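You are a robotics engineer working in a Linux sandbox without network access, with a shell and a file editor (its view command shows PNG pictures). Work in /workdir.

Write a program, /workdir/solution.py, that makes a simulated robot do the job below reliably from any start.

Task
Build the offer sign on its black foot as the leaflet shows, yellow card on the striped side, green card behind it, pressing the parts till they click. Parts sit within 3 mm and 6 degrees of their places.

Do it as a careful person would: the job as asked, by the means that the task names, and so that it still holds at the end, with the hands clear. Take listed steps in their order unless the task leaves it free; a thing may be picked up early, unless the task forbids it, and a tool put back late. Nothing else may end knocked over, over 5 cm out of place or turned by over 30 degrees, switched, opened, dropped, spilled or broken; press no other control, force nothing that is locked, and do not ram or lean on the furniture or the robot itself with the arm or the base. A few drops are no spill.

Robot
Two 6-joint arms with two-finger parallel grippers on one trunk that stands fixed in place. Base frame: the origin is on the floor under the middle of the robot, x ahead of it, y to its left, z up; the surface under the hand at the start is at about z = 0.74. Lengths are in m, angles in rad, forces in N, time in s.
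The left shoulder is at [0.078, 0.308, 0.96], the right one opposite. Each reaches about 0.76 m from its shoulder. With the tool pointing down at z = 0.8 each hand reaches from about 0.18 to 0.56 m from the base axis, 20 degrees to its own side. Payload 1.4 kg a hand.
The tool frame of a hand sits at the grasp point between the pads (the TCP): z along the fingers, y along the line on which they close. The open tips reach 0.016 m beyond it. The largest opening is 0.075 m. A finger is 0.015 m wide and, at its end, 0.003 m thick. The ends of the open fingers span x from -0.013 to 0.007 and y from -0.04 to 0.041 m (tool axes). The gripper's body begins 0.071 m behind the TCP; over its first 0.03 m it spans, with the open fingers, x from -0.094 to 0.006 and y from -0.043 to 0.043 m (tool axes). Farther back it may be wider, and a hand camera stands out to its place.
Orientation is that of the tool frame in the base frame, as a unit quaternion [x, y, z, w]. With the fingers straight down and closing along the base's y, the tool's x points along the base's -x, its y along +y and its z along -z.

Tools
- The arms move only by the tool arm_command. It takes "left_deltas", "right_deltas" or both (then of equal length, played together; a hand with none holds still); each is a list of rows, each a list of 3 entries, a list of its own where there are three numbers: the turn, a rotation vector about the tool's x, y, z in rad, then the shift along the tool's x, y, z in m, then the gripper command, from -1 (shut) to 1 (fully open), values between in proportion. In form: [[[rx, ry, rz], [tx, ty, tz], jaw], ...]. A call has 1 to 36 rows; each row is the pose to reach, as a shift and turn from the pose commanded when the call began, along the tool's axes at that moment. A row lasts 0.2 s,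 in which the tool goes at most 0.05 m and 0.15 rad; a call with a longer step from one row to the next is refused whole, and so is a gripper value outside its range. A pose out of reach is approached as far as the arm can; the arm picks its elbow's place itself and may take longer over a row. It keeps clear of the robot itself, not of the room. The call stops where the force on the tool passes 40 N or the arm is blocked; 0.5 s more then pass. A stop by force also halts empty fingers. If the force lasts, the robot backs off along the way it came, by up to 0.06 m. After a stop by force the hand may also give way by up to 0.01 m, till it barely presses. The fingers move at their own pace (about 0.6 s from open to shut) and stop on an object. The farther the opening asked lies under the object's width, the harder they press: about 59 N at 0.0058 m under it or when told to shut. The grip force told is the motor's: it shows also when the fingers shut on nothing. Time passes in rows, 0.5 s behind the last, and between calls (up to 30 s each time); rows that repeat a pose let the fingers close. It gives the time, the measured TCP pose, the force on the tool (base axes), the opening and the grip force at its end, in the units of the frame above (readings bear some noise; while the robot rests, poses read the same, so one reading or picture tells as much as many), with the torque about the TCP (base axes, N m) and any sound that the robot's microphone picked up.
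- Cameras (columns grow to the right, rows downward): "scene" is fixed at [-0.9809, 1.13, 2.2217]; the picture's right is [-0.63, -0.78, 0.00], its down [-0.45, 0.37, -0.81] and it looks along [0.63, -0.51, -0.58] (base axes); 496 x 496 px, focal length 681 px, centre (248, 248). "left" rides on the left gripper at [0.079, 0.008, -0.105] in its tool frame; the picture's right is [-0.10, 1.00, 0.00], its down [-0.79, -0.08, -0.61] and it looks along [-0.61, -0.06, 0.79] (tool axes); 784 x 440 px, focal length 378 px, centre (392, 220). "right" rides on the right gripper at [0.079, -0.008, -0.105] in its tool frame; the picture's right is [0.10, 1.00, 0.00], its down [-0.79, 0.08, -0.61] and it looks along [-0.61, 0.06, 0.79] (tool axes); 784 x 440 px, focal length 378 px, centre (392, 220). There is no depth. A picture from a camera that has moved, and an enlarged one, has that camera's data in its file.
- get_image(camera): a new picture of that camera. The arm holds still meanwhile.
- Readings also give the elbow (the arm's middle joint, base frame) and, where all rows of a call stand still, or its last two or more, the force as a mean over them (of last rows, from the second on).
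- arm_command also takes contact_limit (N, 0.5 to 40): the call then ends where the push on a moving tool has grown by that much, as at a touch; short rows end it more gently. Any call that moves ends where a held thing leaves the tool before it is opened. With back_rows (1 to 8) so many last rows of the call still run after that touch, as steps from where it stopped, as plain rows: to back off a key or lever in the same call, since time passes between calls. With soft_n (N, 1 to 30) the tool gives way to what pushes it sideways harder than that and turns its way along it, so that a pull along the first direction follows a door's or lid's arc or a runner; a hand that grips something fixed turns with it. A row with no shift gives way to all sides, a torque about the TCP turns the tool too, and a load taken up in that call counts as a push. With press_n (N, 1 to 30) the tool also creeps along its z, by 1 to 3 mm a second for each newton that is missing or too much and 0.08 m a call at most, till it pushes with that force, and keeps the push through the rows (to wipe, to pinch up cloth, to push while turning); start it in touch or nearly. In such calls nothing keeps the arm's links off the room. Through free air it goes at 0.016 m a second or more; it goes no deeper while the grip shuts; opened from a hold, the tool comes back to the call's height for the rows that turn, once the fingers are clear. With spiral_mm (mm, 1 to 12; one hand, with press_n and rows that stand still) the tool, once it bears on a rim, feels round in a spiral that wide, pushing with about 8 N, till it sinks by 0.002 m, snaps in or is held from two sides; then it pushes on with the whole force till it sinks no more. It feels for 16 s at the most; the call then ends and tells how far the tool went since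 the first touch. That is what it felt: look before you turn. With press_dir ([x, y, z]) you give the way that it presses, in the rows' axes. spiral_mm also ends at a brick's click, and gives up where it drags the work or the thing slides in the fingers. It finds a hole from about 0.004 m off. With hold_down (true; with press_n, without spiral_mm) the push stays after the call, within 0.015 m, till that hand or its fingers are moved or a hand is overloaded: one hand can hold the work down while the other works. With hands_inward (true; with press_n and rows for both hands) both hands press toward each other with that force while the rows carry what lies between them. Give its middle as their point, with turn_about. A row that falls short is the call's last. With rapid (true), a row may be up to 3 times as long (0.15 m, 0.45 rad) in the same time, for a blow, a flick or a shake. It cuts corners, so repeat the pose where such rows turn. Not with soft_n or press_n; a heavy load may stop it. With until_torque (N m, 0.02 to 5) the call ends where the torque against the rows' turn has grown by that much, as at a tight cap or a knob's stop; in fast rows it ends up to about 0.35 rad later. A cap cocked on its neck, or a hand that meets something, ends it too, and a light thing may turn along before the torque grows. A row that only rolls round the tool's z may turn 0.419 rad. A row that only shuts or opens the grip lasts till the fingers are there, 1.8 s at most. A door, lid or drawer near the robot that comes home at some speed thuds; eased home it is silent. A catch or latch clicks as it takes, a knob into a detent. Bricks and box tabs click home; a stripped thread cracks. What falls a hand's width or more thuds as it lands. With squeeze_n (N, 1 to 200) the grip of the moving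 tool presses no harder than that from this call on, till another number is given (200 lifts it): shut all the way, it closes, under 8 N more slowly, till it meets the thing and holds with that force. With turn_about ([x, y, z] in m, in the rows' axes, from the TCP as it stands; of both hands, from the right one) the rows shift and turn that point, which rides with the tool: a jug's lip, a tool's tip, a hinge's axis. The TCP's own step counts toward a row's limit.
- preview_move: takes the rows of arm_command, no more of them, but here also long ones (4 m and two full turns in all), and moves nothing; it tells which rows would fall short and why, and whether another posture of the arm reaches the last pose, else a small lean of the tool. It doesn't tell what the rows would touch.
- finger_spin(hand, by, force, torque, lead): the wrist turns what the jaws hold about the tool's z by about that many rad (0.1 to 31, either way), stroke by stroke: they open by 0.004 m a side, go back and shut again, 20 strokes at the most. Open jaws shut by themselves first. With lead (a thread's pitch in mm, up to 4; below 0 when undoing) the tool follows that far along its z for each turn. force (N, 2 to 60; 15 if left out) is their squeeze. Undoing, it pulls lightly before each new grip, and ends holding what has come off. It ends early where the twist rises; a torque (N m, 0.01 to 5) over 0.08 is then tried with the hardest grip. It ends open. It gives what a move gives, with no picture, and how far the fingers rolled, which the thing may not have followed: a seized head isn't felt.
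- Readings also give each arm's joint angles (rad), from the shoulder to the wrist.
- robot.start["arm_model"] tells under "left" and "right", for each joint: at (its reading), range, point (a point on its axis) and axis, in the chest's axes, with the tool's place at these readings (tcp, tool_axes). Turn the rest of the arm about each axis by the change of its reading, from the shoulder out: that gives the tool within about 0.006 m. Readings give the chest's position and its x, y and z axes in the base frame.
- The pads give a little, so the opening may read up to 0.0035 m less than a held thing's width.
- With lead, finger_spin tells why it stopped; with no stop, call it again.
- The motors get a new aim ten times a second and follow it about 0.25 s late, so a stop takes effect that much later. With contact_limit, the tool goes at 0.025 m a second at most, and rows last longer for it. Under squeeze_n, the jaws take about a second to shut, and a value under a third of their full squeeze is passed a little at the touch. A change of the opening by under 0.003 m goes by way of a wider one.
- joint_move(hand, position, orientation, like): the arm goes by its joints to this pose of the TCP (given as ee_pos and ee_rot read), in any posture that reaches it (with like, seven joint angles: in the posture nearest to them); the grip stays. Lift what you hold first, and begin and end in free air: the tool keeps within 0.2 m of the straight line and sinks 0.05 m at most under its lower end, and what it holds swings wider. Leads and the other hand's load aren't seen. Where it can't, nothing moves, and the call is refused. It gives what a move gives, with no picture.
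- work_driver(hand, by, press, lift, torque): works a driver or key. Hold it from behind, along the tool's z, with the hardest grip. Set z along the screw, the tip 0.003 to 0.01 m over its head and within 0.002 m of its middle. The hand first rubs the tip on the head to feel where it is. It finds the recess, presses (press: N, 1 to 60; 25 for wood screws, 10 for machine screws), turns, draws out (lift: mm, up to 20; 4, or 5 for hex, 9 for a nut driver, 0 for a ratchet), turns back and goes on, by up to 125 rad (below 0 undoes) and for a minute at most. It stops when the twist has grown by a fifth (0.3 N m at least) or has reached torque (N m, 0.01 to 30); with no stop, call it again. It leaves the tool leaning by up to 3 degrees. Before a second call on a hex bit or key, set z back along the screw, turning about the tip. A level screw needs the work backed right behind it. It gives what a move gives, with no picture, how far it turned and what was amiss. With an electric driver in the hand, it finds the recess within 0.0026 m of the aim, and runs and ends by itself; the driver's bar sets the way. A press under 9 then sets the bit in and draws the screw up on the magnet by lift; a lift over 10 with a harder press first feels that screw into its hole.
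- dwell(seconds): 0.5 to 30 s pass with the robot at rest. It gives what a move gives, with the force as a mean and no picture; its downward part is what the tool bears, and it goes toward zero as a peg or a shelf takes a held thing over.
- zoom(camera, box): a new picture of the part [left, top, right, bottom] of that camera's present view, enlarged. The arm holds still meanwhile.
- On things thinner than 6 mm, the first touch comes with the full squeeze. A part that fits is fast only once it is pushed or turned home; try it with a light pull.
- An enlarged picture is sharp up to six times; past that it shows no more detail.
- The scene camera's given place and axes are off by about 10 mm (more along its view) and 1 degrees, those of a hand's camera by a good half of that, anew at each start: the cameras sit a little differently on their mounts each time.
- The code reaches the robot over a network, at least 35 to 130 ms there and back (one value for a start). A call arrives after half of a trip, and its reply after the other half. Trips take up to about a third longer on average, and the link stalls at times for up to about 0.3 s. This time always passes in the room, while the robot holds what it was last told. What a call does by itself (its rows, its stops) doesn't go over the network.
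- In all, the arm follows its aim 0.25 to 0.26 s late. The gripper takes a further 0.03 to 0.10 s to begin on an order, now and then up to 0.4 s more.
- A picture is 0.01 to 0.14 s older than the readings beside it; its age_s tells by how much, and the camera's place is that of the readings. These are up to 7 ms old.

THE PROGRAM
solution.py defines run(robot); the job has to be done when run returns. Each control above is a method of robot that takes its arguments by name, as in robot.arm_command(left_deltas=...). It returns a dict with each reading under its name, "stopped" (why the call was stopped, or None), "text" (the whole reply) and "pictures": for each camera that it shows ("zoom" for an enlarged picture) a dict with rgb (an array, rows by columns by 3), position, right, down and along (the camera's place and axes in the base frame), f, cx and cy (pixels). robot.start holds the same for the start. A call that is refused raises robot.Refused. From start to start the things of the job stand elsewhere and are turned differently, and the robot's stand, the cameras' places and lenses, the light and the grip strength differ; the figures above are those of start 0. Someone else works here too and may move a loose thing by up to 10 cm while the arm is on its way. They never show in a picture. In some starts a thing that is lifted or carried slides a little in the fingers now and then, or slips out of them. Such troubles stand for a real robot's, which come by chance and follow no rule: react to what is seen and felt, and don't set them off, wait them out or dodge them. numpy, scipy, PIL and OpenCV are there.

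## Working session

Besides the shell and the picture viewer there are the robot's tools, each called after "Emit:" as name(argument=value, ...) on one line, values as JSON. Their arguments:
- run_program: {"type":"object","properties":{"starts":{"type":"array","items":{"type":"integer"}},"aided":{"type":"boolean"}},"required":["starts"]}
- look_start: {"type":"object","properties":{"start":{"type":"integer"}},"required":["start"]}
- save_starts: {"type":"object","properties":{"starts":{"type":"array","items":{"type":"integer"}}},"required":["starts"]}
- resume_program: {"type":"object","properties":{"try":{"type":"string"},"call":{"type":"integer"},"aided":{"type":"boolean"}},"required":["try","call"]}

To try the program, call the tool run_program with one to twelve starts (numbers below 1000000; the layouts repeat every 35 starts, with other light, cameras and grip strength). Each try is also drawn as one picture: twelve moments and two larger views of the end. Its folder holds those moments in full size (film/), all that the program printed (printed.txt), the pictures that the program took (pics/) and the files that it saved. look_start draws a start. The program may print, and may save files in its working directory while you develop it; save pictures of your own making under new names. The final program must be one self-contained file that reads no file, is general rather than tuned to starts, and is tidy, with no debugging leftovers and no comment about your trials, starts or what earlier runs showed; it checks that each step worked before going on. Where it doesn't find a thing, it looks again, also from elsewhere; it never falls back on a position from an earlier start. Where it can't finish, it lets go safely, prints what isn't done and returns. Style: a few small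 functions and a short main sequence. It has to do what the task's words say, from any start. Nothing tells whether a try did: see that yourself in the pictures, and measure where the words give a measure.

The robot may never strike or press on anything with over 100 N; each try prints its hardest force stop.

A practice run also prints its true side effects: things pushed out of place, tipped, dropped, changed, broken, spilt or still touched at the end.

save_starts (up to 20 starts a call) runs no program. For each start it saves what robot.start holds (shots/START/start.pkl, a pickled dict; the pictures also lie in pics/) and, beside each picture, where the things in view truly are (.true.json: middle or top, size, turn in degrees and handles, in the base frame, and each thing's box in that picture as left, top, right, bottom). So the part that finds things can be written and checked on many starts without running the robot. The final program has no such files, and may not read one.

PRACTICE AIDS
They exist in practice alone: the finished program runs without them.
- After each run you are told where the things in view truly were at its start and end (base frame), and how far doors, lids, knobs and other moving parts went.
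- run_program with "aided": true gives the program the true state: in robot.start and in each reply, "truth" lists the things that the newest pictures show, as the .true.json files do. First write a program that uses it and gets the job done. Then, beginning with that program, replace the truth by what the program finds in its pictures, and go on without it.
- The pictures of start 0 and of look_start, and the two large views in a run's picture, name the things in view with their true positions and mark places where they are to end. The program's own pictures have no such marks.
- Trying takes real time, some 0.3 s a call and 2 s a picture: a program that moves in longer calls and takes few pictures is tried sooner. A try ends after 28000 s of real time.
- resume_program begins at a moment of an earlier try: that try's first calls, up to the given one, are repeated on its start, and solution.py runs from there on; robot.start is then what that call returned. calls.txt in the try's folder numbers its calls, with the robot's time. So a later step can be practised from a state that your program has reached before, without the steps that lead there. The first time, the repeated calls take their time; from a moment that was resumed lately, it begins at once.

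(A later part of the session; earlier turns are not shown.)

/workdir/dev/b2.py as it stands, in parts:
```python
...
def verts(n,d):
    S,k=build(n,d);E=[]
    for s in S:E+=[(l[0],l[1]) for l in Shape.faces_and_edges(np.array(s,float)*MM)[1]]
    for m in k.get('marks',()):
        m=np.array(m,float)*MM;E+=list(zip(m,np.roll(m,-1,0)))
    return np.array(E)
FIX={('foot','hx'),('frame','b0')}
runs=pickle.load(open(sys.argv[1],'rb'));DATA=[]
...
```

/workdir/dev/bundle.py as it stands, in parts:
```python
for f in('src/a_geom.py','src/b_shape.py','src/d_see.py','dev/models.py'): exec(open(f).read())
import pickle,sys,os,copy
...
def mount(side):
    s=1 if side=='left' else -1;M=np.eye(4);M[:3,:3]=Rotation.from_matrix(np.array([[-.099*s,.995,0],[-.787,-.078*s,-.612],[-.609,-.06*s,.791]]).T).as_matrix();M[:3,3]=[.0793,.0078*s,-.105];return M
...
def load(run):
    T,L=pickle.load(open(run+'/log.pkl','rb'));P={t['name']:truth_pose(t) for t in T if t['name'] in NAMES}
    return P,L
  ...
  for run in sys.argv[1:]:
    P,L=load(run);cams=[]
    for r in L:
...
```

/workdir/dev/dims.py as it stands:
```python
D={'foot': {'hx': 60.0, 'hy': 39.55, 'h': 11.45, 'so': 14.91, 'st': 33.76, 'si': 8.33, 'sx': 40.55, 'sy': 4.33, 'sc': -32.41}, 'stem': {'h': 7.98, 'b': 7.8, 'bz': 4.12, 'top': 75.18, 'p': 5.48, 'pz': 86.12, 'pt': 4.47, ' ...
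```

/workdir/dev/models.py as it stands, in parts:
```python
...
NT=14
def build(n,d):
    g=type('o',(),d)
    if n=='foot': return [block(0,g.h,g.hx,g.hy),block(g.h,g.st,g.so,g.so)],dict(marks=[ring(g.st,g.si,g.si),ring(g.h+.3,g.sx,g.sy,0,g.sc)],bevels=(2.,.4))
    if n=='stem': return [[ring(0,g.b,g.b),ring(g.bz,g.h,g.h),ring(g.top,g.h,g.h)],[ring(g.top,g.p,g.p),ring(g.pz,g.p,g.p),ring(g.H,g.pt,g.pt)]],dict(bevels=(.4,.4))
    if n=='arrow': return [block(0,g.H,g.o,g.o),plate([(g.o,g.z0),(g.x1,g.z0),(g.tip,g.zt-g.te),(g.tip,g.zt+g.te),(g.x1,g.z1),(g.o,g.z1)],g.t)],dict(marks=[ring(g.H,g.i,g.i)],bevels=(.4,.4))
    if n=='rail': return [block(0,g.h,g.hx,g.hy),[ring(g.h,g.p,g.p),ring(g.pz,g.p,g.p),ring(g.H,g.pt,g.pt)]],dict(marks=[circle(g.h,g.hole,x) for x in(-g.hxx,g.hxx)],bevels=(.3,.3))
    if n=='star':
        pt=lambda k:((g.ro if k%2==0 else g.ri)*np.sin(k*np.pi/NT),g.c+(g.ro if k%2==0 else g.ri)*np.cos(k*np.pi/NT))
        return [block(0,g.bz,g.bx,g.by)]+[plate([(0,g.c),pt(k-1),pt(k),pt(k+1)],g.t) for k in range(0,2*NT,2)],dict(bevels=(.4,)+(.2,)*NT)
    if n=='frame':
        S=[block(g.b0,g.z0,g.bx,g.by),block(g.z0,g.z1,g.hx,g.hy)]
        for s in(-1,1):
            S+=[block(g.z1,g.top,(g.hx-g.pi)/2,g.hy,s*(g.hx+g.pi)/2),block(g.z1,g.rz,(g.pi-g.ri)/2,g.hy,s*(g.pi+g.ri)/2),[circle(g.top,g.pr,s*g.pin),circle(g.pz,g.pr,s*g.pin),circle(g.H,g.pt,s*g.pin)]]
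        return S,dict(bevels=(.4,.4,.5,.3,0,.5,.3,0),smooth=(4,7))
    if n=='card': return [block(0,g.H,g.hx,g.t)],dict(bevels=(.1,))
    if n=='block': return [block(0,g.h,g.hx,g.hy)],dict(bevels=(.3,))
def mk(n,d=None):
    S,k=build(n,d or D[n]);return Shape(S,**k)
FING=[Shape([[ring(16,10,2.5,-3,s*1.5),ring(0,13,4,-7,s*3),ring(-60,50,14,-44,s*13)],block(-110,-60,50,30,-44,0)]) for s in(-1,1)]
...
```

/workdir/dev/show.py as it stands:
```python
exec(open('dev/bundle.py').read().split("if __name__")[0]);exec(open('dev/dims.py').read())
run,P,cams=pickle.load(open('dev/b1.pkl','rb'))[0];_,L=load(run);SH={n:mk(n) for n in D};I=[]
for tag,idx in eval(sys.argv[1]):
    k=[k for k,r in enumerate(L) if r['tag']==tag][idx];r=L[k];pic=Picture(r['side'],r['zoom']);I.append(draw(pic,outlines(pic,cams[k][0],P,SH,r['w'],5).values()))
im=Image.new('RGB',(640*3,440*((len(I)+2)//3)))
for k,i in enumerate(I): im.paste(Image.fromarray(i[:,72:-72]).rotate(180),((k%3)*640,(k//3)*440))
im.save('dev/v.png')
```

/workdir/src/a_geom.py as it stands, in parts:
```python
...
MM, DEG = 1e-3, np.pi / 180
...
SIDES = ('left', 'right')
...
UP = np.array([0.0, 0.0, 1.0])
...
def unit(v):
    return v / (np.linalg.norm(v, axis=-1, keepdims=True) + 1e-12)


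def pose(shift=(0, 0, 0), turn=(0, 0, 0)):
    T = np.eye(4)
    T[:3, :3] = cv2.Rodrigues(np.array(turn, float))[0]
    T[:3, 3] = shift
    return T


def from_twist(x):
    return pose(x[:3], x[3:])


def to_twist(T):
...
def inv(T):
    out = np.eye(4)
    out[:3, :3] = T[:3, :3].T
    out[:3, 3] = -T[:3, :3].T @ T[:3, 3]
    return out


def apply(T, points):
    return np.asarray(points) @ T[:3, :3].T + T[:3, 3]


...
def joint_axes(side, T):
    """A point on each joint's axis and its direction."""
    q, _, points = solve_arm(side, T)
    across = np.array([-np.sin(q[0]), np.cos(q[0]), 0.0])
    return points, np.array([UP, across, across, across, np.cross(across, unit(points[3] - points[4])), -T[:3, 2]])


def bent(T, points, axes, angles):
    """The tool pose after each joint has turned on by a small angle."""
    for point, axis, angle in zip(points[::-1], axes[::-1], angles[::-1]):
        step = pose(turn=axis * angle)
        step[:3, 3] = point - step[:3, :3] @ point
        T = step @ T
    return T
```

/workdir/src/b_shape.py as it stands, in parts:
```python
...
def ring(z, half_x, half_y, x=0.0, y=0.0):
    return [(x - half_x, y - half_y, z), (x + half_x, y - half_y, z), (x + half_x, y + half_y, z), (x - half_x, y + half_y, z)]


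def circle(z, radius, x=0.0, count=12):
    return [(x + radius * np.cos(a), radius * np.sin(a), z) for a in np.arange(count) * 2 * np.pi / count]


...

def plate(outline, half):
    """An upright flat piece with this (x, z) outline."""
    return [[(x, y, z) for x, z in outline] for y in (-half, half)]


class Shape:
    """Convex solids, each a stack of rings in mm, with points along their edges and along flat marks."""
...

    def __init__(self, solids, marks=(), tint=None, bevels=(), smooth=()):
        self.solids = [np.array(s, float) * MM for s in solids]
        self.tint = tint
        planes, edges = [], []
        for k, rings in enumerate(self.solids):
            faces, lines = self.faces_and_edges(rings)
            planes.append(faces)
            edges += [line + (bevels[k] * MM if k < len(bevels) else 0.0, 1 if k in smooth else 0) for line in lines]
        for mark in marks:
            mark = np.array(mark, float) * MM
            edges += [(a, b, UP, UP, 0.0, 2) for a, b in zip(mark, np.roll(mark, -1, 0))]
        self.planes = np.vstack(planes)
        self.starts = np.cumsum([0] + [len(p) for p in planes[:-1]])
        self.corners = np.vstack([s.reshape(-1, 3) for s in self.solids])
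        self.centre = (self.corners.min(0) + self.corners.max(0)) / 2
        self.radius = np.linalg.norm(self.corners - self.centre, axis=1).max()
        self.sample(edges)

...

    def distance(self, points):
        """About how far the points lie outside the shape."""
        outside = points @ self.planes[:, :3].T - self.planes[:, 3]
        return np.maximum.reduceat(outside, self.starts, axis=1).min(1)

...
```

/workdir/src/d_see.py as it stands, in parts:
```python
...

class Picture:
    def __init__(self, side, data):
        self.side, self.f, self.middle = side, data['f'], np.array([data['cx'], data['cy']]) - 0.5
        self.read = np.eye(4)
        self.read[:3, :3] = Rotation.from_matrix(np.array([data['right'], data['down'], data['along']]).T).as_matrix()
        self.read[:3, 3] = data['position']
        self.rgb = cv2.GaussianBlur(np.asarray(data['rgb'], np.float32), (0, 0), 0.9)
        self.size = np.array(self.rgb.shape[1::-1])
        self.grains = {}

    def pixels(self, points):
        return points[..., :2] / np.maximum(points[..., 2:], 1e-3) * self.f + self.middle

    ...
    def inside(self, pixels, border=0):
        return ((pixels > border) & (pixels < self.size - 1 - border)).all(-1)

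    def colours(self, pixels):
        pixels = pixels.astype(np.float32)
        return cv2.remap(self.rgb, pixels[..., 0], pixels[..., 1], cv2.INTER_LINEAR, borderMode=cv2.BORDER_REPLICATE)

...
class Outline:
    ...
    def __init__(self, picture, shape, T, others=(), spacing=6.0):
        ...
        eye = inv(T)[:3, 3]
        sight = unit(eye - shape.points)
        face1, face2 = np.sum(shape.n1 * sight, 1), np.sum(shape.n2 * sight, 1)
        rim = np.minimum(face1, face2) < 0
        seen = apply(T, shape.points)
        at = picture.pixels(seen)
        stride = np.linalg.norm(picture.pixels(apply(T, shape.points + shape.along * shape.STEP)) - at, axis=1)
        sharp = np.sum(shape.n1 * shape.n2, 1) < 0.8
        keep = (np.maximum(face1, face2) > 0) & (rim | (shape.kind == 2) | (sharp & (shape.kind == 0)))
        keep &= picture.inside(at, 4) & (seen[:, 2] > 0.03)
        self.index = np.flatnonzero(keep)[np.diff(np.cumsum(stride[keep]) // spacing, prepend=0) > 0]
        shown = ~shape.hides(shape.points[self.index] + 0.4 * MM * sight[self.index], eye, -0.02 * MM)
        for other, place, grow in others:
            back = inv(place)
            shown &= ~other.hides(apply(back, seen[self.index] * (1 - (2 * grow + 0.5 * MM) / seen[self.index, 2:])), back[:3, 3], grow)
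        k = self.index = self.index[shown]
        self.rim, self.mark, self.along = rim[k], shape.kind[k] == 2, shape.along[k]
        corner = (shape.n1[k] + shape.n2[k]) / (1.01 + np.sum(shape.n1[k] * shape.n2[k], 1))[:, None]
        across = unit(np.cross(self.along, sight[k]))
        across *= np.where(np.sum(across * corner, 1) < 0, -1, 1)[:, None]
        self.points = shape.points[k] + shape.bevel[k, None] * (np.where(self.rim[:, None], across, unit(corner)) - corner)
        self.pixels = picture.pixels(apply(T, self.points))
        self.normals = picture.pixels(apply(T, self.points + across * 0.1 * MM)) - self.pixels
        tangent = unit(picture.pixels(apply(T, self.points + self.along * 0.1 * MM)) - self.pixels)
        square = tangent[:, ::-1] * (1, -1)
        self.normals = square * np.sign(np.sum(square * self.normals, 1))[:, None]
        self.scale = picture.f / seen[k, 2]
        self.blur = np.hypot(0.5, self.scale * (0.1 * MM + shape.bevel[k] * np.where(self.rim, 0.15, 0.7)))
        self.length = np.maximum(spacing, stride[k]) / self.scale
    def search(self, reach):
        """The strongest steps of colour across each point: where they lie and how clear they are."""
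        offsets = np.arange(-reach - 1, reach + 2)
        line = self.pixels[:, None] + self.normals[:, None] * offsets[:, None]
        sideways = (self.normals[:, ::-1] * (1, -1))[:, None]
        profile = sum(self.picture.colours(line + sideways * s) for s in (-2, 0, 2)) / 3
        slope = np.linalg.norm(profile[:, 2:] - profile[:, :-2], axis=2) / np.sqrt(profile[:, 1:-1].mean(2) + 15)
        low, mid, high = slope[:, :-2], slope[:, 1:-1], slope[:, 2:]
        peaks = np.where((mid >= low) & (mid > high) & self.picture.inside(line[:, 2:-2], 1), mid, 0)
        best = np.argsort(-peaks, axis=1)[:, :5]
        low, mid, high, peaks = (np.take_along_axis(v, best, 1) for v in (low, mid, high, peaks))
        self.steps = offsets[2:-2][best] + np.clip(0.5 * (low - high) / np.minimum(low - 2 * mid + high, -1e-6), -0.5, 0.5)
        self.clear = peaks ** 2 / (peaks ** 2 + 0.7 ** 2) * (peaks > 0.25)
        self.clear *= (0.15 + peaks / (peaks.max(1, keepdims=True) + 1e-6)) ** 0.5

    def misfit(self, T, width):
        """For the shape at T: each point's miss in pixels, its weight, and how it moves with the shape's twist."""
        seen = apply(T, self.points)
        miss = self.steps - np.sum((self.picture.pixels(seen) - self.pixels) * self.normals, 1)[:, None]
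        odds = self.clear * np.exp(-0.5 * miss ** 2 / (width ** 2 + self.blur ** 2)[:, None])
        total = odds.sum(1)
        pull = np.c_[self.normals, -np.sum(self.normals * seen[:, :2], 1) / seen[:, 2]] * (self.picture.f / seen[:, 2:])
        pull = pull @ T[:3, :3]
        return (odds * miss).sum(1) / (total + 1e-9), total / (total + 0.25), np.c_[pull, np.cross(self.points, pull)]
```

View /workdir/dev/v.png

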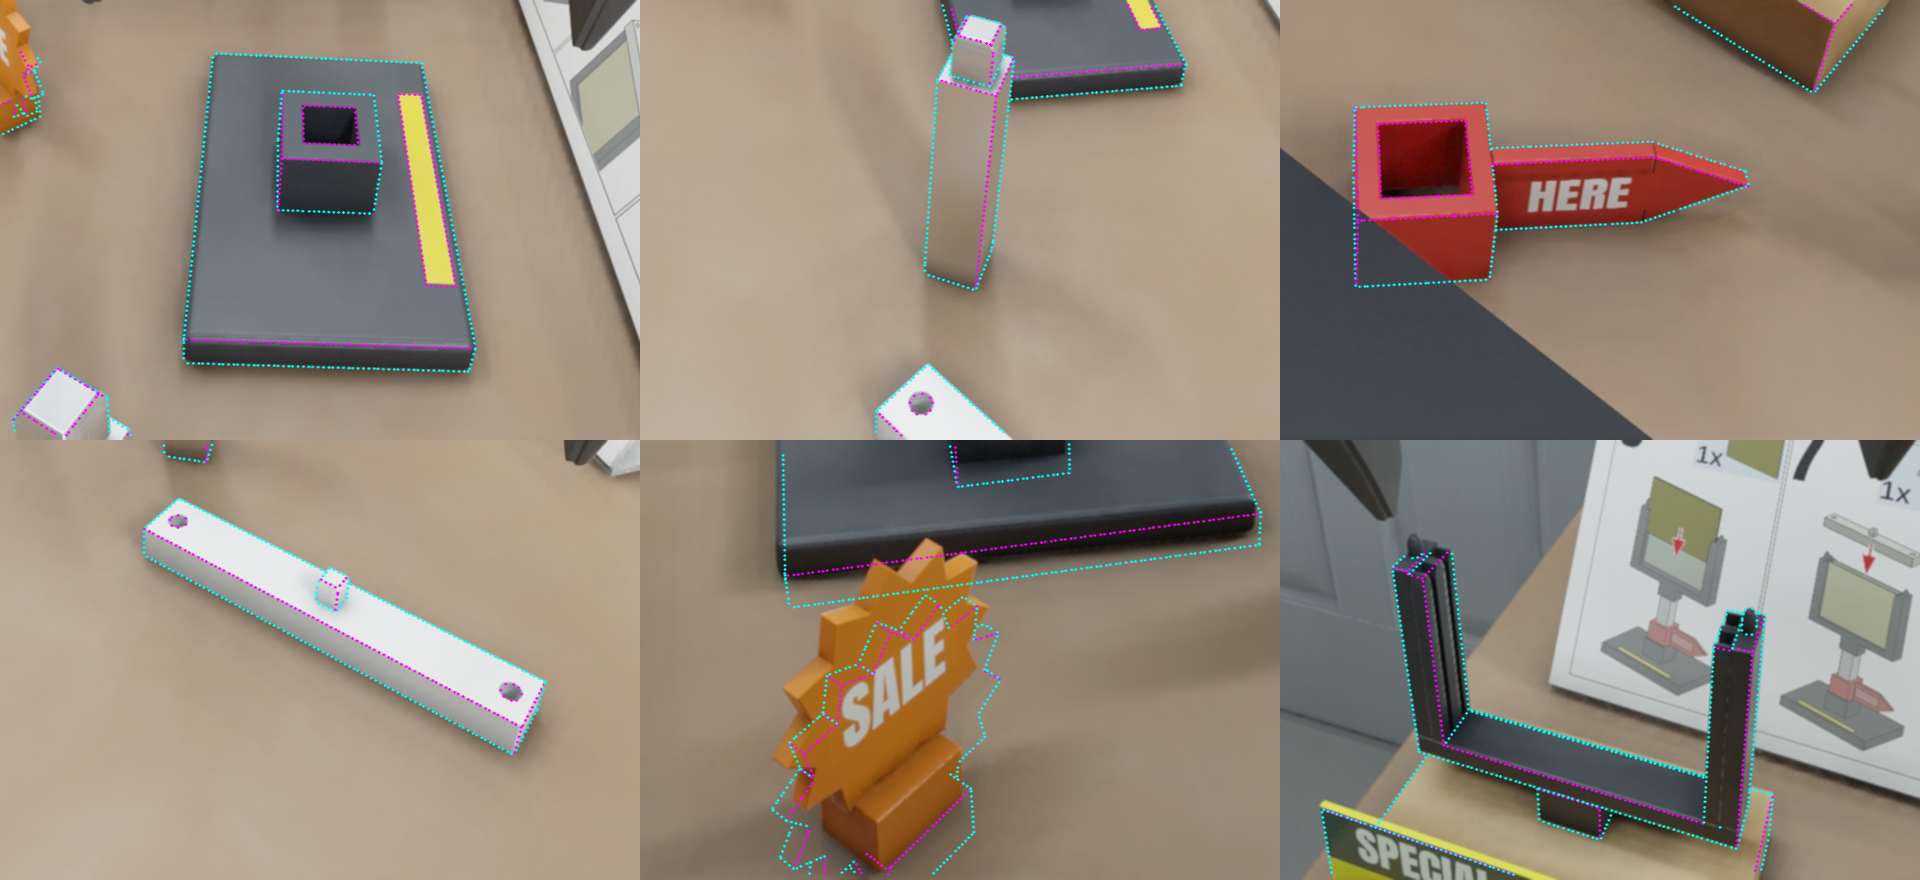

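```bash
cd /workdir; cat > dev/rect.py <<'E'
exec(open('dev/bundle.py').read().split("if __name__")[0])
B=pickle.load(open('dev/b1.pkl','rb'));I=[]
def rect(ri,tag,idx,name,y,xr,zr,s,plane='xz'):
    run,P,cams=B[ri];_,L=load(run);k=[k for k,r in enumerate(L) if r['tag']==tag][idx];r=L[k];pic=Picture(r['side'],r['zoom']);T=inv(cams[k][0])@P[name]
    y=y*np.sign(inv(T)[1,3])
    X,Z=np.meshgrid(np.arange(xr[0],xr[1],1/s),np.arange(zr[1],zr[0],-1/s));im=pic.colours(pic.pixels(apply(T,np.dstack([X,X*0+y,Z])*MM)))
    im=(255*(im/255)**.6).astype(np.uint8)
    for x in range(xr[0],xr[1],5):
        for z in range(zr[0],zr[1],5):cv2.circle(im,(int((x-xr[0])*s),int((zr[1]-z)*s)),2 if x==0 or z%20==0 else 1,(0,255,255),-1)
    I.append(Image.fromarray(im))
rect(0,'sale star',4,'sale star',2,(-35,35),(-5,70),6)
rect(1,'sale star',0,'sale star',2,(-35,35),(-5,70),6)
rect(0,'parts block',4,'green offer card',1,(-60,60),(5,80),6)
im=Image.new('RGB',(sum(i.size[0] for i in I),450));x=0
for i in I: im.paste(i,(x,0));x+=i.size[0]
im.save('dev/v.png')
E
python3 dev/rect.py
```

```text
(no output)
```

View /workdir/dev/v.png

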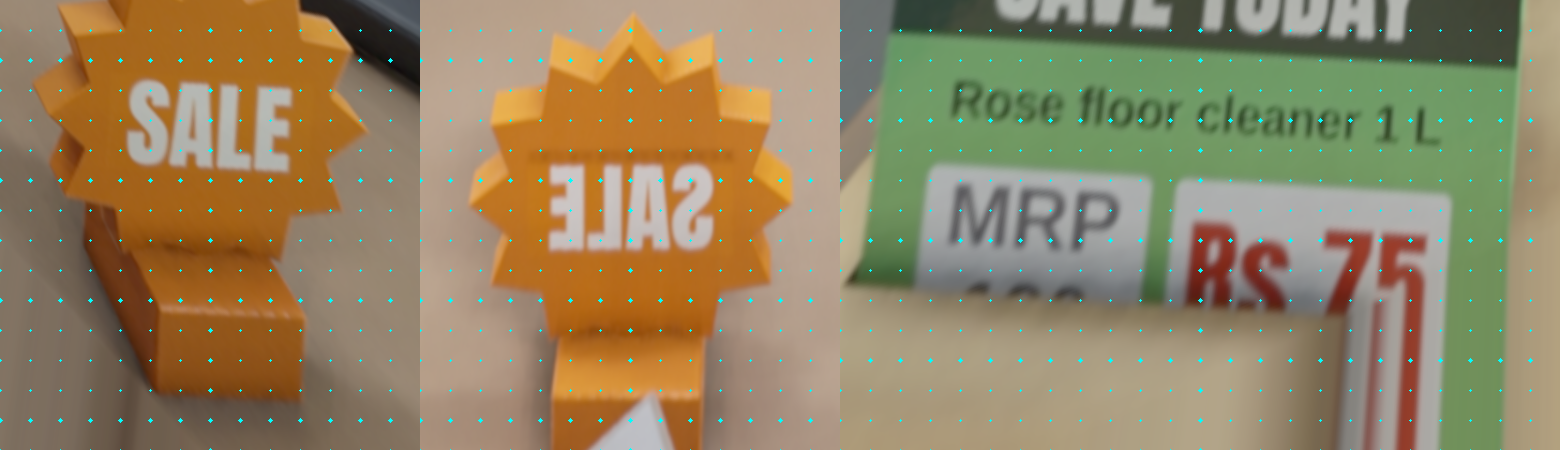

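```bash
cd /workdir; python3 - <<'E'
s=open('src/b_shape.py').read()
s=s.replace("""            edges += [(a, b, UP, UP, 0.0, 2) for a, b in zip(mark, np.roll(mark, -1, 0))]""","""            normal = unit(np.cross(mark[1] - mark[0], mark[2] - mark[1]) * 1e6)
            edges += [(a, b, normal, normal, 0.0, 2) for a, b in zip(mark, mark[1:])]""")
s=s.replace("def plate(",'''def loop(points):
    return points + points[:1]


def plate(''')
open('src/b_shape.py','w').write(s)
s=open('dev/models.py').read()
s='''D=dict(foot=dict(hx=60.00,hy=40,h=12,so=15,st=34,si=8.33,sx=40.5,sy=4.3,sc=-32.4),
stem=dict(h=7.98,b=7.2,bz=3,top=75.18,p=5.48,pz=85.5,pt=4.47,H=88.16),
arrow=dict(o=12.96,i=8.56,H=22,t=1.98,z0=0,z1=22,x1=45,tip=66,zt=11,te=.2),
rail=dict(hx=62.7,hy=9.1,h=12,p=3.45,pz=18.78,pt=2.8,H=20.6,hole=2.87,hxx=56.3),
star=dict(bx=12,by=8,bz=14,c=36,ro=27,ri=21,t=2),
frame=dict(bx=11.7,by=9,b0=0,z0=16,z1=24,hx=59.5,hy=9,pi=53,top=98,pin=56.25,pr=2.3,pz=102.5,pt=1.2,H=105.6,ri=47,rz=92,rt=98,yo=5.5,yot=7.4,yc=2.5,yct=1.2),
card=dict(hx=52,t=1,H=72.5,b=54),
block=dict(hx=65,hy=80,h=24))
NT=12
'''+s[s.index('def build'):]
s=s.replace("ring(g.st,g.si,g.si),ring(g.h+.3,g.sx,g.sy,0,g.sc)","loop(ring(g.st,g.si,g.si)),loop(ring(g.h+.3,g.sx,g.sy,0,g.sc))").replace("[ring(g.H,g.i,g.i)]","[loop(ring(g.H,g.i,g.i))]").replace("circle(g.h,g.hole,x) for","loop(circle(g.h,g.hole,x)) for")
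a=s.index("            S+=[block(g.z1");b=s.index("    if n=='block'")
s=s[:a]+'''            hx,cx=(g.pi-g.ri)/2,s*(g.pi+g.ri)/2
            S+=[block(g.z1,g.top,(g.hx-g.pi)/2,g.hy,s*(g.hx+g.pi)/2),[circle(g.top,g.pr,s*g.pin),circle(g.pz,g.pr,s*g.pin),circle(g.H,g.pt,s*g.pin)]]
            S+=[[ring(z,hx,(g.hy-y)/2,cx,k*(g.hy+y)/2) for z,y in((g.z1,g.yo),(g.rz,g.yo),(g.rt,g.yot))] for k in(-1,1)]+[[ring(z,hx,y,cx) for z,y in((g.z1,g.yc),(g.rz,g.yc),(g.rt,g.yct))]]
        return S,dict(bevels=(.4,.4)+(.5,0,.3,.3,.3)*2,smooth=(3,8))
    if n=='card': return [block(0,g.H,g.hx,g.t)],dict(bevels=(.1,),marks=[[(-s*g.hx,-s*g.t,g.b),(s*g.hx,-s*g.t,g.b),(s*g.hx,-s*g.t,g.b+.6)] for s in(-1,1)])
'''+s[b:]
open('dev/models.py','w').write(s)
s=open('dev/b2.py').read()
s=s.replace("np.roll(m,-1,0)","m[1:]").replace("('frame','b0')","('frame','b0'),('card','t'),('arrow','te'),('arrow','z0')")
open('dev/b2.py','w').write(s)
E
python3 dev/bundle.py runs/009_start4 runs/009_start16 | awk '{for(i=1;i<=NF;i++) if($i ~ /^0\.[0-9]+$/){if($i<0.62)print; break}}'; python3 dev/b2.py dev/b0.pkl "[2,1.5,1,1,.7,.7,.5,.5,.5]" | tail -10; python3 dev/show.py "[('card frame',1),('parts block',1),('parts block',5),('card frame',4),('sale star',4),('card frame',3)]"
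```

```text
right pointer arrow 0.59 [  0.91  -4.07 -16.63] [-1.09 -0.14 -2.87]
right parts block 0.54 [  1.79   7.92 -11.75] [-0.46 -0.46 -0.77]
left finger 0.57 [-24.98  14.38   5.23] [ 0.69  4.07 -2.06]
left finger 0.59 [ 0.09 -8.59  3.43] [-2.92 -0.24 -3.44]
left finger 0.61 [-2.82 -8.62  4.22] [-2.96  0.27 -3.28]
left finger 0.58 [-24.87  14.05   5.26] [ 0.59  4.16 -1.99]
left sign foot 0.47 [-0.18 11.46  3.39] [ 0.26 -0.66 -2.11]
left pointer arrow 0.43 [-18.36 -24.8    8.74] [-4.85  2.03 -2.01]
left sale star 0.6 [-19.58  -9.87   6.44] [-2.68  2.26 -2.79]
left sale star 0.5 [-31.43   5.69   8.71] [-0.21  5.83  0.49]
left parts block 0.52 [-20.66  22.81   1.84] [ 0.43  3.18 -0.95]
0.5 {'foot': (0.27, 0.77), 'stem': (0.17, 0.72), 'rail': (0.13, 0.78), 'block': (0.19, 0.72), 'star': (0.17, 0.71), 'arrow': (0.16, 0.65), 'card': (0.27, 0.67), 'frame': (0.25, 0.72)}
[array([-0.03, -0.01, -0.01, -0.  ]), array([ 0.02,  0.  , -0.19,  0.07])]
D=dict(foot=dict(hx=60.00,hy=39.70,h=11.39,so=14.92,st=33.67,si=8.33,sx=40.53,sy=4.30,sc=-32.39),
stem=dict(h=7.99,b=7.76,bz=3.32,top=75.18,p=5.48,pz=86.04,pt=4.52,H=88.10),
arrow=dict(o=12.98,i=8.58,H=21.76,t=1.99,z0=0.00,z1=21.77,x1=44.40,tip=65.67,zt=10.67,te=0.20),
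rail=dict(hx=63.10,hy=9.16,h=11.34,p=3.46,pz=18.24,pt=2.84,H=20.23,hole=2.88,hxx=56.50),
star=dict(bx=12.04,by=8.02,bz=13.33,c=35.99,ro=27.08,ri=20.91,t=2.05),
frame=dict(bx=11.79,by=9.05,b0=0.00,z0=16.05,z1=23.24,hx=59.41,hy=8.81,pi=53.08,top=98.04,pin=56.31,pr=2.16,pz=102.70,pt=1.42,H=105.09,ri=47.77,rz=91.73,rt=97.05,yo=5.35,yot=7.16,yc=2.89,yct=1.45),
card=dict(hx=52.02,t=1.00,H=70.47,b=53.02),
block=dict(hx=65.37,hy=80.34,h=23.41))
```

View /workdir/dev/v.png

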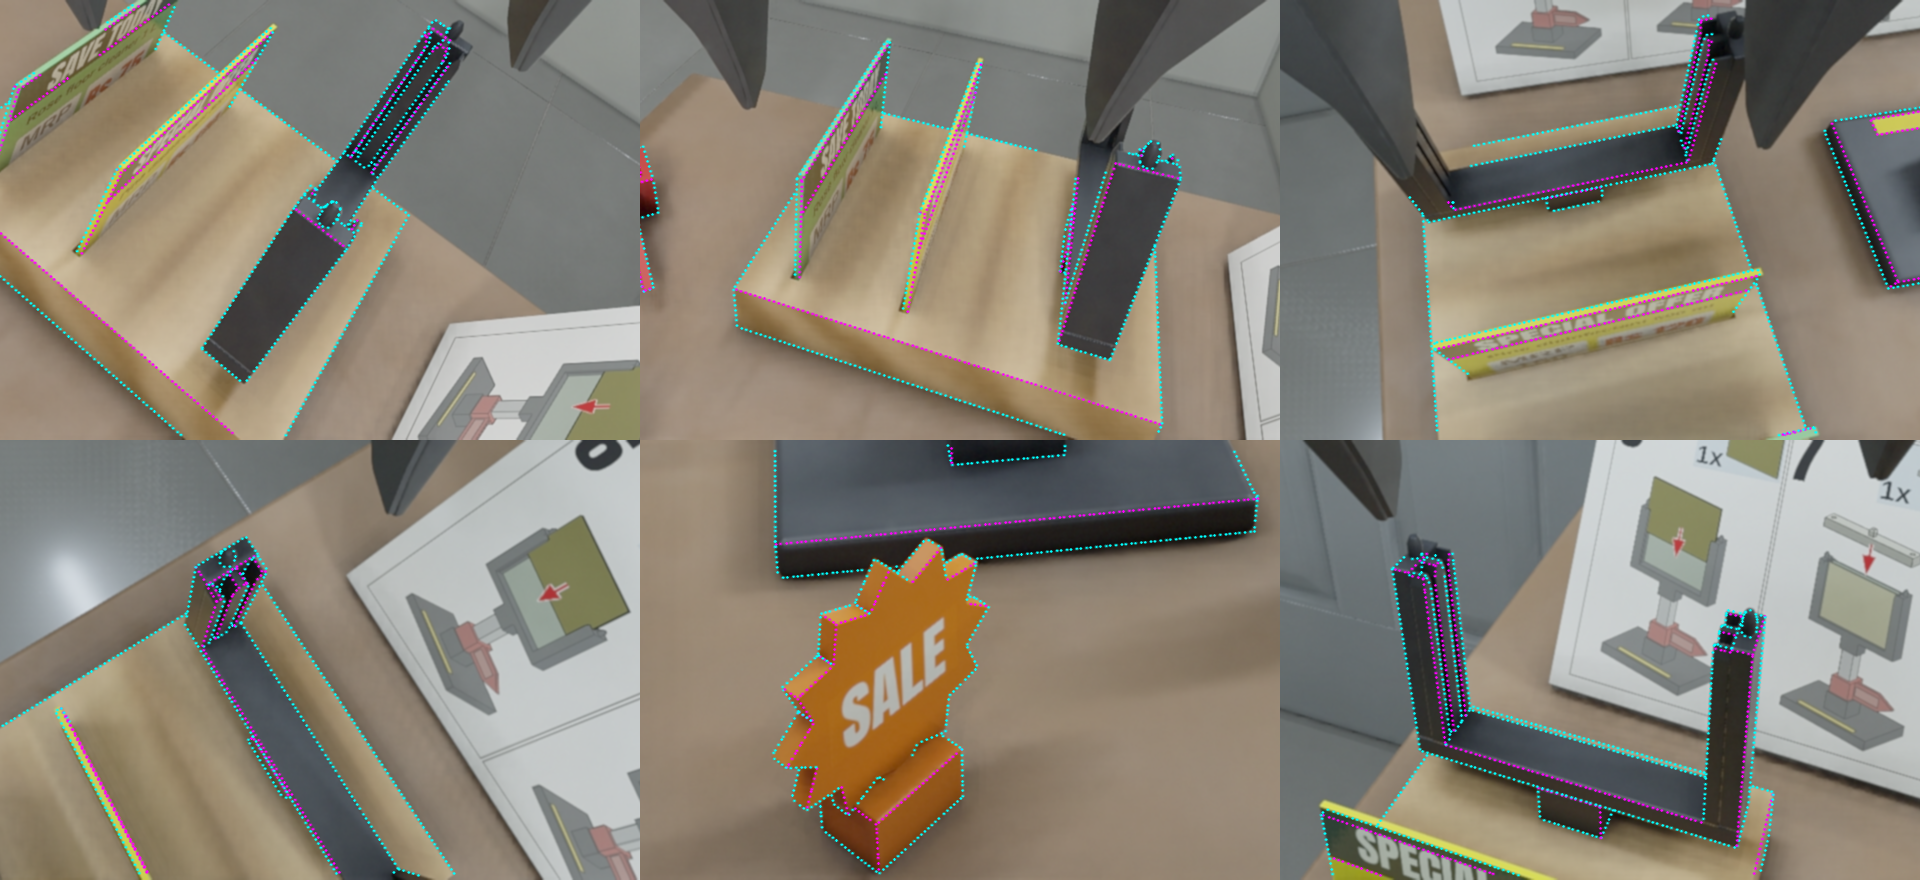

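```bash
cd /workdir; python3 - <<'E'
s=open('src/d_see.py').read()
s=s.replace("""        across *= np.where(np.sum(across * corner, 1) < 0, -1, 1)[:, None]
""","""        lit = np.sum((shape.n1[k] - shape.n2[k]) * shape.light(shape.n1[k], shape.n2[k]), 1, keepdims=True)
        darker = np.where(self.mark[:, None], np.cross(self.along, shape.n1[k]), lit * (shape.n2[k] - shape.n1[k]))
        across *= np.where(np.sum(across * np.where(self.rim[:, None], corner, darker), 1) < 0, -1, 1)[:, None]
        self.tint = np.where(self.rim[:, None], shape.tint, (self.mark | (abs(lit[:, 0]) > 0.3))[:, None] * shape.shading)
""".replace("shape.light(shape.n1[k], shape.n2[k])","T[2, :3] * 0 + 0") if False else """        lit = shape.lightness(shape.n1[k]) - shape.lightness(shape.n2[k])
        darker = np.where(self.mark[:, None], np.cross(self.along, shape.n1[k]), lit[:, None] * (shape.n2[k] - shape.n1[k]))
        across *= np.where(np.sum(across * np.where(self.rim[:, None], corner, darker), 1) < 0, -1, 1)[:, None]
        self.tint = np.where(self.rim[:, None], shape.tint, (self.mark | (abs(lit) > 0.5))[:, None] * np.ones(3))
""")
a=s.index("        slope = np.linalg.norm(profile");b=s.index("    def misfit")
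s=s[:a]+'''        linear = profile ** GAMMA
        slope = np.linalg.norm(linear[:, 2:] - linear[:, :-2], axis=2)
        contrast = np.linalg.norm(profile[:, 2:] - profile[:, :-2], axis=2) / np.sqrt(profile[:, 1:-1].mean(2) + 15)
        tinted = np.einsum('nkc,nc->nk', np.log(profile + 10), self.tint)
        fitting = np.where(tinted[:, :-4] - tinted[:, 4:] < -0.01, 0.15, 1.0)
        low, mid, high = slope[:, :-2], slope[:, 1:-1], slope[:, 2:]
        peaks = contrast[:, 1:-1] * ((mid >= low) & (mid > high) & self.picture.inside(line[:, 2:-2], 1))
        best = np.argsort(-peaks * fitting, axis=1)[:, :5]
        low, mid, high, peaks, fitting = (np.take_along_axis(v, best, 1) for v in (low, mid, high, peaks, fitting))
        self.steps = offsets[2:-2][best] + np.clip(0.5 * (low - high) / np.minimum(low - 2 * mid + high, -1e-6), -0.5, 0.5)
        self.clear = fitting * peaks ** 2 / (peaks ** 2 + 0.7 ** 2) * (peaks > 0.25)
        self.clear *= np.minimum(1, 0.15 + peaks / ((peaks * fitting).max(1, keepdims=True) + 1e-6)) ** 0.5

'''+s[b:]
s=s.replace("class Picture:","GAMMA = 1.0\n\n\nclass Picture:")
open('src/d_see.py','w').write(s)
s=open('src/b_shape.py').read()
s=s.replace("tint=None, bevels=(), smooth=()):","tint=(0, 0, 0), bevels=(), smooth=(), light=(0, 0, 1)):").replace("        self.tint = tint\n","        self.tint, self.light = np.array(tint, float), np.array(light, float)\n")
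s=s.replace("    def distance(",'''    def lightness(self, normals):
        return abs(normals) @ self.light

    def distance(''')
open('src/b_shape.py','w').write(s)
s=open('dev/models.py').read()
s=s.replace("loop(ring(g.st,g.si,g.si))","loop(ring(g.st,g.si,g.si))[::-1]").replace("loop(ring(g.H,g.i,g.i))","loop(ring(g.H,g.i,g.i))[::-1]").replace("loop(circle(g.h,g.hole,x))","loop(circle(g.h,g.hole,x))[::-1]")
s=s.replace("[[(-s*g.hx,-s*g.t,g.b),(s*g.hx,-s*g.t,g.b),(s*g.hx,-s*g.t,g.b+.6)] for","[[(-s*g.hx,s*g.t,g.b),(s*g.hx,s*g.t,g.b),(s*g.hx,s*g.t,g.b-.6)][::1] for").replace("dict(bevels=(.1,),","dict(bevels=(.1,),light=(1,0,1),")
s=s.replace("[[(-s*g.hx,s*g.t,g.b),(s*g.hx,s*g.t,g.b),(s*g.hx,s*g.t,g.b-.6)][::1] for","[[(-s*g.hx,s*g.t,g.b),(s*g.hx,s*g.t,g.b),(s*g.hx,s*g.t,g.b-.6)] for")
s=s.replace("return Shape(S,**k)","return Shape(S,tint=TINT[n],**k)").replace("NT=12","NT=12\nTINT=dict(foot=(-1,-1,-1),frame=(-1,-1,-1),stem=(0,0,0),arrow=(1,-1,0),rail=(0,0,1),star=(1,0,-1),card=(0,1,-1),block=(0,0,0))")
s=s.replace("H=72.5,b=54","H=72,b=54")
open('dev/models.py','w').write(s)
E
python3 - <<'E'
import numpy as np
for s in (1,-1):
    m=np.array([(-s*52,s,54),(s*52,s,54),(s*52,s,53.4)]);n=np.cross(m[1]-m[0],m[2]-m[1]);print(s,n,np.cross(m[1]-m[0],n))
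E
sed -i 's/    P,L=load(run);cams=\[\]/    P,L=load(run);cams=[]/' dev/bundle.py
python3 dev/bundle.py runs/009_start4 runs/009_start16 >/dev/null; for g in 1.0 2.2; do sed -i "s/^GAMMA = .*/GAMMA = $g/" src/d_see.py;  python3 dev/b2.py dev/b0.pkl "[2,1.5,1,1,.7,.7,.5,.5,.5]" | tail -10; done
```

```text
1 [-0.  62.4  0. ] [   0.    -0.  6489.6]
-1 [ -0.  -62.4  -0. ] [   0.    -0.  6489.6]
0.5 {'foot': (0.33, 0.73), 'stem': (0.18, 0.7), 'rail': (0.14, 0.75), 'block': (0.19, 0.69), 'star': (0.16, 0.69), 'arrow': (0.15, 0.65), 'card': (0.19, 0.64), 'frame': (0.28, 0.63)}
[array([-0.16, -0.09, -0.08, -0.07]), array([-0.06, -0.  , -0.19, -0.04])]
D=dict(foot=dict(hx=60.00,hy=39.81,h=11.45,so=14.98,st=33.69,si=8.33,sx=40.36,sy=4.18,sc=-32.32),
stem=dict(h=7.99,b=7.69,bz=2.88,top=74.94,p=5.46,pz=85.87,pt=4.48,H=87.89),
arrow=dict(o=12.95,i=8.56,H=21.87,t=1.96,z0=0.00,z1=21.88,x1=44.68,tip=65.65,zt=10.89,te=0.20),
rail=dict(hx=62.94,hy=9.06,h=11.39,p=2.42,pz=20.09,pt=2.80,H=20.72,hole=2.87,hxx=56.30),
star=dict(bx=11.99,by=7.98,bz=13.46,c=36.04,ro=27.03,ri=20.95,t=2.03),
frame=dict(bx=11.77,by=9.28,b0=0.00,z0=16.28,z1=23.38,hx=59.48,hy=8.86,pi=53.28,top=98.10,pin=56.24,pr=2.19,pz=103.15,pt=1.54,H=105.20,ri=47.79,rz=92.01,rt=97.13,yo=5.08,yot=7.64,yc=2.37,yct=1.31),
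card=dict(hx=52.11,t=1.00,H=73.01,b=52.54),
block=dict(hx=65.28,hy=80.26,h=23.49))
0.5 {'foot': (0.43, 0.7), 'stem': (0.18, 0.7), 'rail': (0.15, 0.74), 'block': (0.22, 0.68), 'star': (0.18, 0.68), 'arrow': (0.16, 0.63), 'card': (0.17, 0.64), 'frame': (0.27, 0.62)}
[array([-0.09, -0.05,  0.07, -0.01]), array([ 0.08, -0.  ,  0.02, -0.03])]
D=dict(foot=dict(hx=60.00,hy=39.90,h=11.72,so=15.06,st=34.27,si=8.33,sx=40.10,sy=3.97,sc=-32.29),
stem=dict(h=7.99,b=7.67,bz=2.23,top=74.93,p=5.46,pz=85.59,pt=4.38,H=87.86),
arrow=dict(o=12.89,i=8.56,H=22.01,t=1.90,z0=0.00,z1=21.95,x1=45.32,tip=65.72,zt=11.05,te=0.20),
rail=dict(hx=62.69,hy=8.91,h=11.49,p=2.35,pz=19.21,pt=2.81,H=20.39,hole=2.87,hxx=56.30),
star=dict(bx=11.97,by=7.93,bz=13.61,c=36.04,ro=27.02,ri=21.05,t=2.02),
frame=dict(bx=11.86,by=9.40,b0=0.00,z0=16.52,z1=24.03,hx=59.65,hy=8.96,pi=53.47,top=98.48,pin=56.24,pr=2.37,pz=103.11,pt=1.65,H=105.53,ri=47.52,rz=93.61,rt=97.58,yo=5.78,yot=7.83,yc=2.24,yct=1.13),
card=dict(hx=52.23,t=1.00,H=73.02,b=52.28),
block=dict(hx=65.13,hy=80.11,h=23.54))
```

```bash
cd /workdir; python3 - <<'E'
s=open('src/d_see.py').read()
s=s.replace("GAMMA = 1.0\n","GAMMA = 1.9\n").replace("GAMMA = 2.2\n","GAMMA = 1.9\n").replace("np.asarray(data['rgb'], np.float32), (0, 0), 0.9)","np.asarray(data['rgb'], np.float32) ** GAMMA, (0, 0), 0.9) ** (1 / GAMMA)")
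s=s.replace("np.where(self.rim[:, None], shape.tint,","np.where(self.rim[:, None], shape.tint * (shape.kind[k, None] != 3),").replace("(sharp & (shape.kind == 0))","(sharp & (shape.kind != 1))")
open('src/d_see.py','w').write(s)
s=open('src/b_shape.py').read()
s=s.replace("smooth=(), light","smooth=(), inner=(), light").replace("1 if k in smooth else 0)","1 if k in smooth else 3 if k in inner else 0)")
open('src/b_shape.py','w').write(s)
s=open('dev/models.py').read()
s=s.replace("bevels=(.3,.3))","bevels=(.3,.3),inner=(1,))").replace("bevels=(2.,.4)","bevels=(FB,.4)").replace("NT=12","NT=12;FB=float(os.environ.get('FB',2))")
s='import os\n'+s
open('dev/models.py','w').write(s)
E
for b in 1 3 2; do FB=$b python3 dev/b2.py dev/b0.pkl "[2,1.5,1,1,.7,.7,.5,.5,.5]" | tail -10 > dev/o.txt; head -3 dev/o.txt; done; tail -7 dev/o.txt
cat > dev/kerr.py <<'E'
exec(open('dev/bundle.py').read().split("if __name__")[0])
from scipy.optimize import least_squares
def torques(T,pts,ax):
    m=[((pts[1]+pts[2])/2,1.3,1),((pts[2]+pts[3])/2,1.,2),(pts[3],.45,2),(pts[4],.45,3),(apply(T,[-.04,0,-.11]),.8,5)]
    return np.array([sum(np.cross(c-pts[j],[0,0,-9.8*k])@ax[j] for c,k,upto in m if j<=upto) for j in range(6)])
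for run,P,cams in pickle.load(open('dev/b1.pkl','rb')):
  _,L=load(run)
  for side in SIDES:
    R=[]
    for r,(C,q) in zip(L,cams):
        if r['side']!=side or q<.58:continue
        Cr=Picture(side,r['pic']).read;T=Cr@inv(mount(side));p,a=joint_axes(side,T);R.append((T,p,a,torques(T,p,a),C,r['tag']))
    for ns in (0,1):
      def res(x,full=False):
        o=np.array([to_twist(inv(bent(T,p,a,x[:6]+ns*tq*x[12:18])@mount(side)@from_twist(x[6:12])@pose((0,0,.15)))@C@pose((0,0,.15)))/[MM,MM,MM,.3*DEG,.3*DEG,.3*DEG] for T,p,a,tq,C,_ in R])
        return o if full else np.r_[o.ravel(),x[:6]/.04,x[6:9]/.004,x[9:12]/.012,x[12:]/.01]
      x=least_squares(res,np.zeros(18),loss='soft_l1').x;o=res(x,1)*[1,1,1,.3,.3,.3]
      print(run[-7:],side,len(R),'dq',x[:6]/DEG,'mount',x[6:9]/MM,x[9:12]/DEG,'sag deg/Nm',x[12:]/DEG,'\n    mad',1.48*np.median(abs(o),0),'max',abs(o).max(0))
E
python3 dev/kerr.py
```

```text
0.5 {'foot': (0.34, 0.69), 'stem': (0.18, 0.7), 'rail': (0.13, 0.76), 'block': (0.21, 0.69), 'star': (0.17, 0.68), 'arrow': (0.16, 0.64), 'card': (0.18, 0.64), 'frame': (0.27, 0.64)}
[array([-0.11, -0.01, -0.02, -0.07]), array([-0.06, -0.04, -0.15, -0.05])]
D=dict(foot=dict(hx=60.00,hy=39.78,h=11.26,so=15.04,st=33.86,si=8.33,sx=40.40,sy=4.11,sc=-32.53),
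0.5 {'foot': (0.43, 0.72), 'stem': (0.18, 0.7), 'rail': (0.13, 0.76), 'block': (0.21, 0.68), 'star': (0.17, 0.68), 'arrow': (0.15, 0.64), 'card': (0.18, 0.64), 'frame': (0.27, 0.63)}
[array([-0.06, -0.02,  0.03,  0.03]), array([0.11, 0.02, 0.05, 0.01])]
D=dict(foot=dict(hx=60.00,hy=39.95,h=11.81,so=14.97,st=33.98,si=8.33,sx=40.11,sy=4.07,sc=-32.13),
0.5 {'foot': (0.39, 0.71), 'stem': (0.18, 0.7), 'rail': (0.12, 0.76), 'block': (0.21, 0.68), 'star': (0.17, 0.68), 'arrow': (0.15, 0.64), 'card': (0.18, 0.64), 'frame': (0.27, 0.64)}
[array([-0.05,  0.  ,  0.05,  0.01]), array([-0.01, -0.01, -0.09, -0.02])]
D=dict(foot=dict(hx=60.00,hy=39.84,h=11.56,so=15.01,st=33.92,si=8.33,sx=40.26,sy=4.09,sc=-32.31),
stem=dict(h=7.99,b=7.67,bz=2.44,top=74.90,p=5.46,pz=85.74,pt=4.43,H=87.84),
arrow=dict(o=12.91,i=8.56,H=21.97,t=1.94,z0=0.00,z1=21.92,x1=45.07,tip=65.74,zt=10.99,te=0.20),
rail=dict(hx=62.81,hy=9.00,h=11.44,p=3.50,pz=17.89,pt=2.75,H=20.24,hole=2.87,hxx=56.30),
star=dict(bx=12.00,by=7.95,bz=13.50,c=36.04,ro=27.05,ri=21.01,t=2.04),
frame=dict(bx=11.80,by=9.38,b0=0.00,z0=16.38,z1=23.61,hx=59.56,hy=8.90,pi=53.31,top=98.29,pin=56.29,pr=2.27,pz=103.10,pt=1.56,H=105.37,ri=47.72,rz=93.44,rt=97.35,yo=5.32,yot=7.81,yc=2.00,yct=1.23),
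card=dict(hx=52.20,t=1.00,H=73.01,b=52.44),
block=dict(hx=65.24,hy=80.21,h=23.47))
_start4 left 16 dq [-0.74 -0.75  3.44 -4.95  0.94  4.16] mount [-3.64  7.53 -1.33] [0.07 0.08 0.05] sag deg/Nm [0. 0. 0. 0. 0. 0.] 
    mad [4.52 3.38 1.14 0.32 0.38 0.42] max [9.5  7.42 4.1  2.57 0.76 0.84]
_start4 left 16 dq [-0.8  -2.7   3.16 -3.94  1.03  4.23] mount [-2.35  4.23  2.62] [ 0.11 -0.   -0.06] sag deg/Nm [ 0.    0.15 -0.01  0.4   0.41  0.  ] 
    mad [4.86 2.81 1.76 0.27 0.27 0.32] max [6.71 4.37 2.66 3.09 0.85 0.5 ]
_start4 right 24 dq [ 0.81  0.97 -0.76  0.96 -2.72  1.03] mount [ 6.22  3.24 -8.73] [ 0.89 -0.16 -0.73] sag deg/Nm [0. 0. 0. 0. 0. 0.] 
    mad [1.15 0.72 0.66 0.3  0.06 0.17] max [2.03 2.92 4.53 0.48 2.25 0.42]
_start4 right 24 dq [ 0.78  0.71 -2.28  1.21 -2.66  1.03] mount [ 6.4   1.99 -7.16] [ 0.96 -0.19 -0.81] sag deg/Nm [0.   0.01 0.23 0.67 0.69 0.  ] 
    mad [1.04 0.66 0.67 0.17 0.09 0.11] max [2.04 2.56 4.91 0.3  2.2  0.36]
start16 left 26 dq [ 0.19 -1.34  3.1  -3.76 -1.44  1.22] mount [ -1.22   5.07 -13.48] [-0.02 -0.28 -0.24] sag deg/Nm [0. 0. 0. 0. 0. 0.] 
    mad [2.53 1.33 2.37 0.28 0.29 0.31] max [5.67 5.94 4.5  0.46 0.68 0.52]
start16 left 26 dq [ 0.3  -2.88  2.14 -3.38 -1.56  1.14] mount [ -1.66   4.13 -11.52] [ 0.03 -0.23 -0.16] sag deg/Nm [ 0.    0.13  0.16  0.3   0.91 -0.  ] 
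    mad [2.67 1.73 1.04 0.28 0.29 0.35] max [5.28 5.97 4.43 0.67 0.75 0.59]
start16 right 22 dq [-1.06  0.96 -0.01  0.96  0.51 -0.93] mount [-3.51  3.28 -3.64] [-0.29 -0.41  0.04] sag deg/Nm [0. 0. 0. 0. 0. 0.] 
    mad [0.53 1.11 0.78 0.31 0.16 0.21] max [2.7  4.53 1.21 0.76 0.56 0.48]
start16 right 22 dq [-1.04  0.33 -0.22  1.03  0.48 -0.94] mount [-3.53  2.5  -2.41] [-0.17 -0.41  0.04] sag deg/Nm [-0.    0.04  0.02  0.63 -0.01 -0.  ] 
    mad [0.65 0.91 0.72 0.1  0.16 0.09] max [2.55 3.96 1.21 0.57 0.34 0.44]
```

```bash
cd /workdir; cat > dev/kerr2.py <<'E'
exec(open('dev/kerr.py').read().split("for run,P,cams")[0])
for run,P,cams in pickle.load(open('dev/b1.pkl','rb')):
  _,L=load(run)
  for side in SIDES:
    R=[]
    for r,(C,q) in zip(L,cams):
        if r['side']!=side or q<.58:continue
        Cr=Picture(side,r['pic']).read;T=Cr@inv(mount(side));p,a=joint_axes(side,T);R.append((T,p,a,torques(T,p,a),C,r['tag']))
    R=R[4:]
    def res(x,full=False):
        o=[]
        for T,p,a,tq,C,_ in R:
            G=bent(T,p,a,x[:6]+tq*x[12:18]);G[:3,3]+=x[18:21]
            o.append(to_twist(inv(G@mount(side)@from_twist(x[6:12])@pose((0,0,.15)))@C@pose((0,0,.15)))/[MM,MM,MM,.3*DEG,.3*DEG,.3*DEG])
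        o=np.array(o)
        return o if full else np.r_[o.ravel(),x[:6]/.04,x[6:9]/.004,x[9:12]/.012,x[12:18]/.01,x[18:]/.03]
    x=least_squares(res,np.zeros(21),loss='soft_l1').x;o=res(x,1)*[1,1,1,.3,.3,.3]
    print(run[-7:],side,len(R),'dq',x[:6]/DEG,'mount',x[6:9]/MM,x[9:12]/DEG,'sag deg/Nm',x[12:18]/DEG,'base',x[18:]/MM,'\n    mad',1.48*np.median(abs(o),0),'max',abs(o).max(0))
E
python3 dev/kerr2.py
```

```text
_start4 left 12 dq [-0.21 -0.2   0.03 -2.71  0.71  3.69] mount [-2.62  2.36  7.59] [0.2  0.09 0.04] sag deg/Nm [0.   0.03 0.01 0.58 0.18 0.  ] base [-11.09   3.15  -0.04] 
    mad [0.54 1.18 0.36 0.18 0.1  0.2 ] max [1.2  6.85 3.18 2.51 0.32 0.84]
_start4 right 20 dq [ 0.85 -0.27 -0.44  0.98 -2.7   1.03] mount [ 5.91  2.42 -7.98] [ 0.93 -0.18 -0.76] sag deg/Nm [0.   0.04 0.07 0.78 0.94 0.01] base [ 2.65  2.46 -0.79] 
    mad [0.52 0.68 0.37 0.16 0.08 0.13] max [1.65 4.04 4.11 0.29 2.01 0.35]
start16 left 22 dq [ 0.7  -0.3  -0.6  -3.23 -1.65  0.83] mount [-1.91  3.5  -8.72] [ 0.13 -0.22 -0.11] sag deg/Nm [ 0.    0.02  0.3   0.47  0.39 -0.  ] base [-9.43  2.69  3.28] 
    mad [0.8  1.32 0.82 0.21 0.15 0.25] max [1.35 1.79 1.24 0.42 0.38 0.37]
start16 right 18 dq [-0.48 -0.29  1.33  0.56  0.47 -1.41] mount [-3.17  2.62 -2.42] [-0.15 -0.49  0.03] sag deg/Nm [-0.    0.06 -0.09  0.47  0.21 -0.01] base [ 4.49 -2.19  0.97] 
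    mad [0.48 0.94 0.64 0.2  0.1  0.12] max [1.28 3.17 1.2  0.54 0.33 0.42]
```

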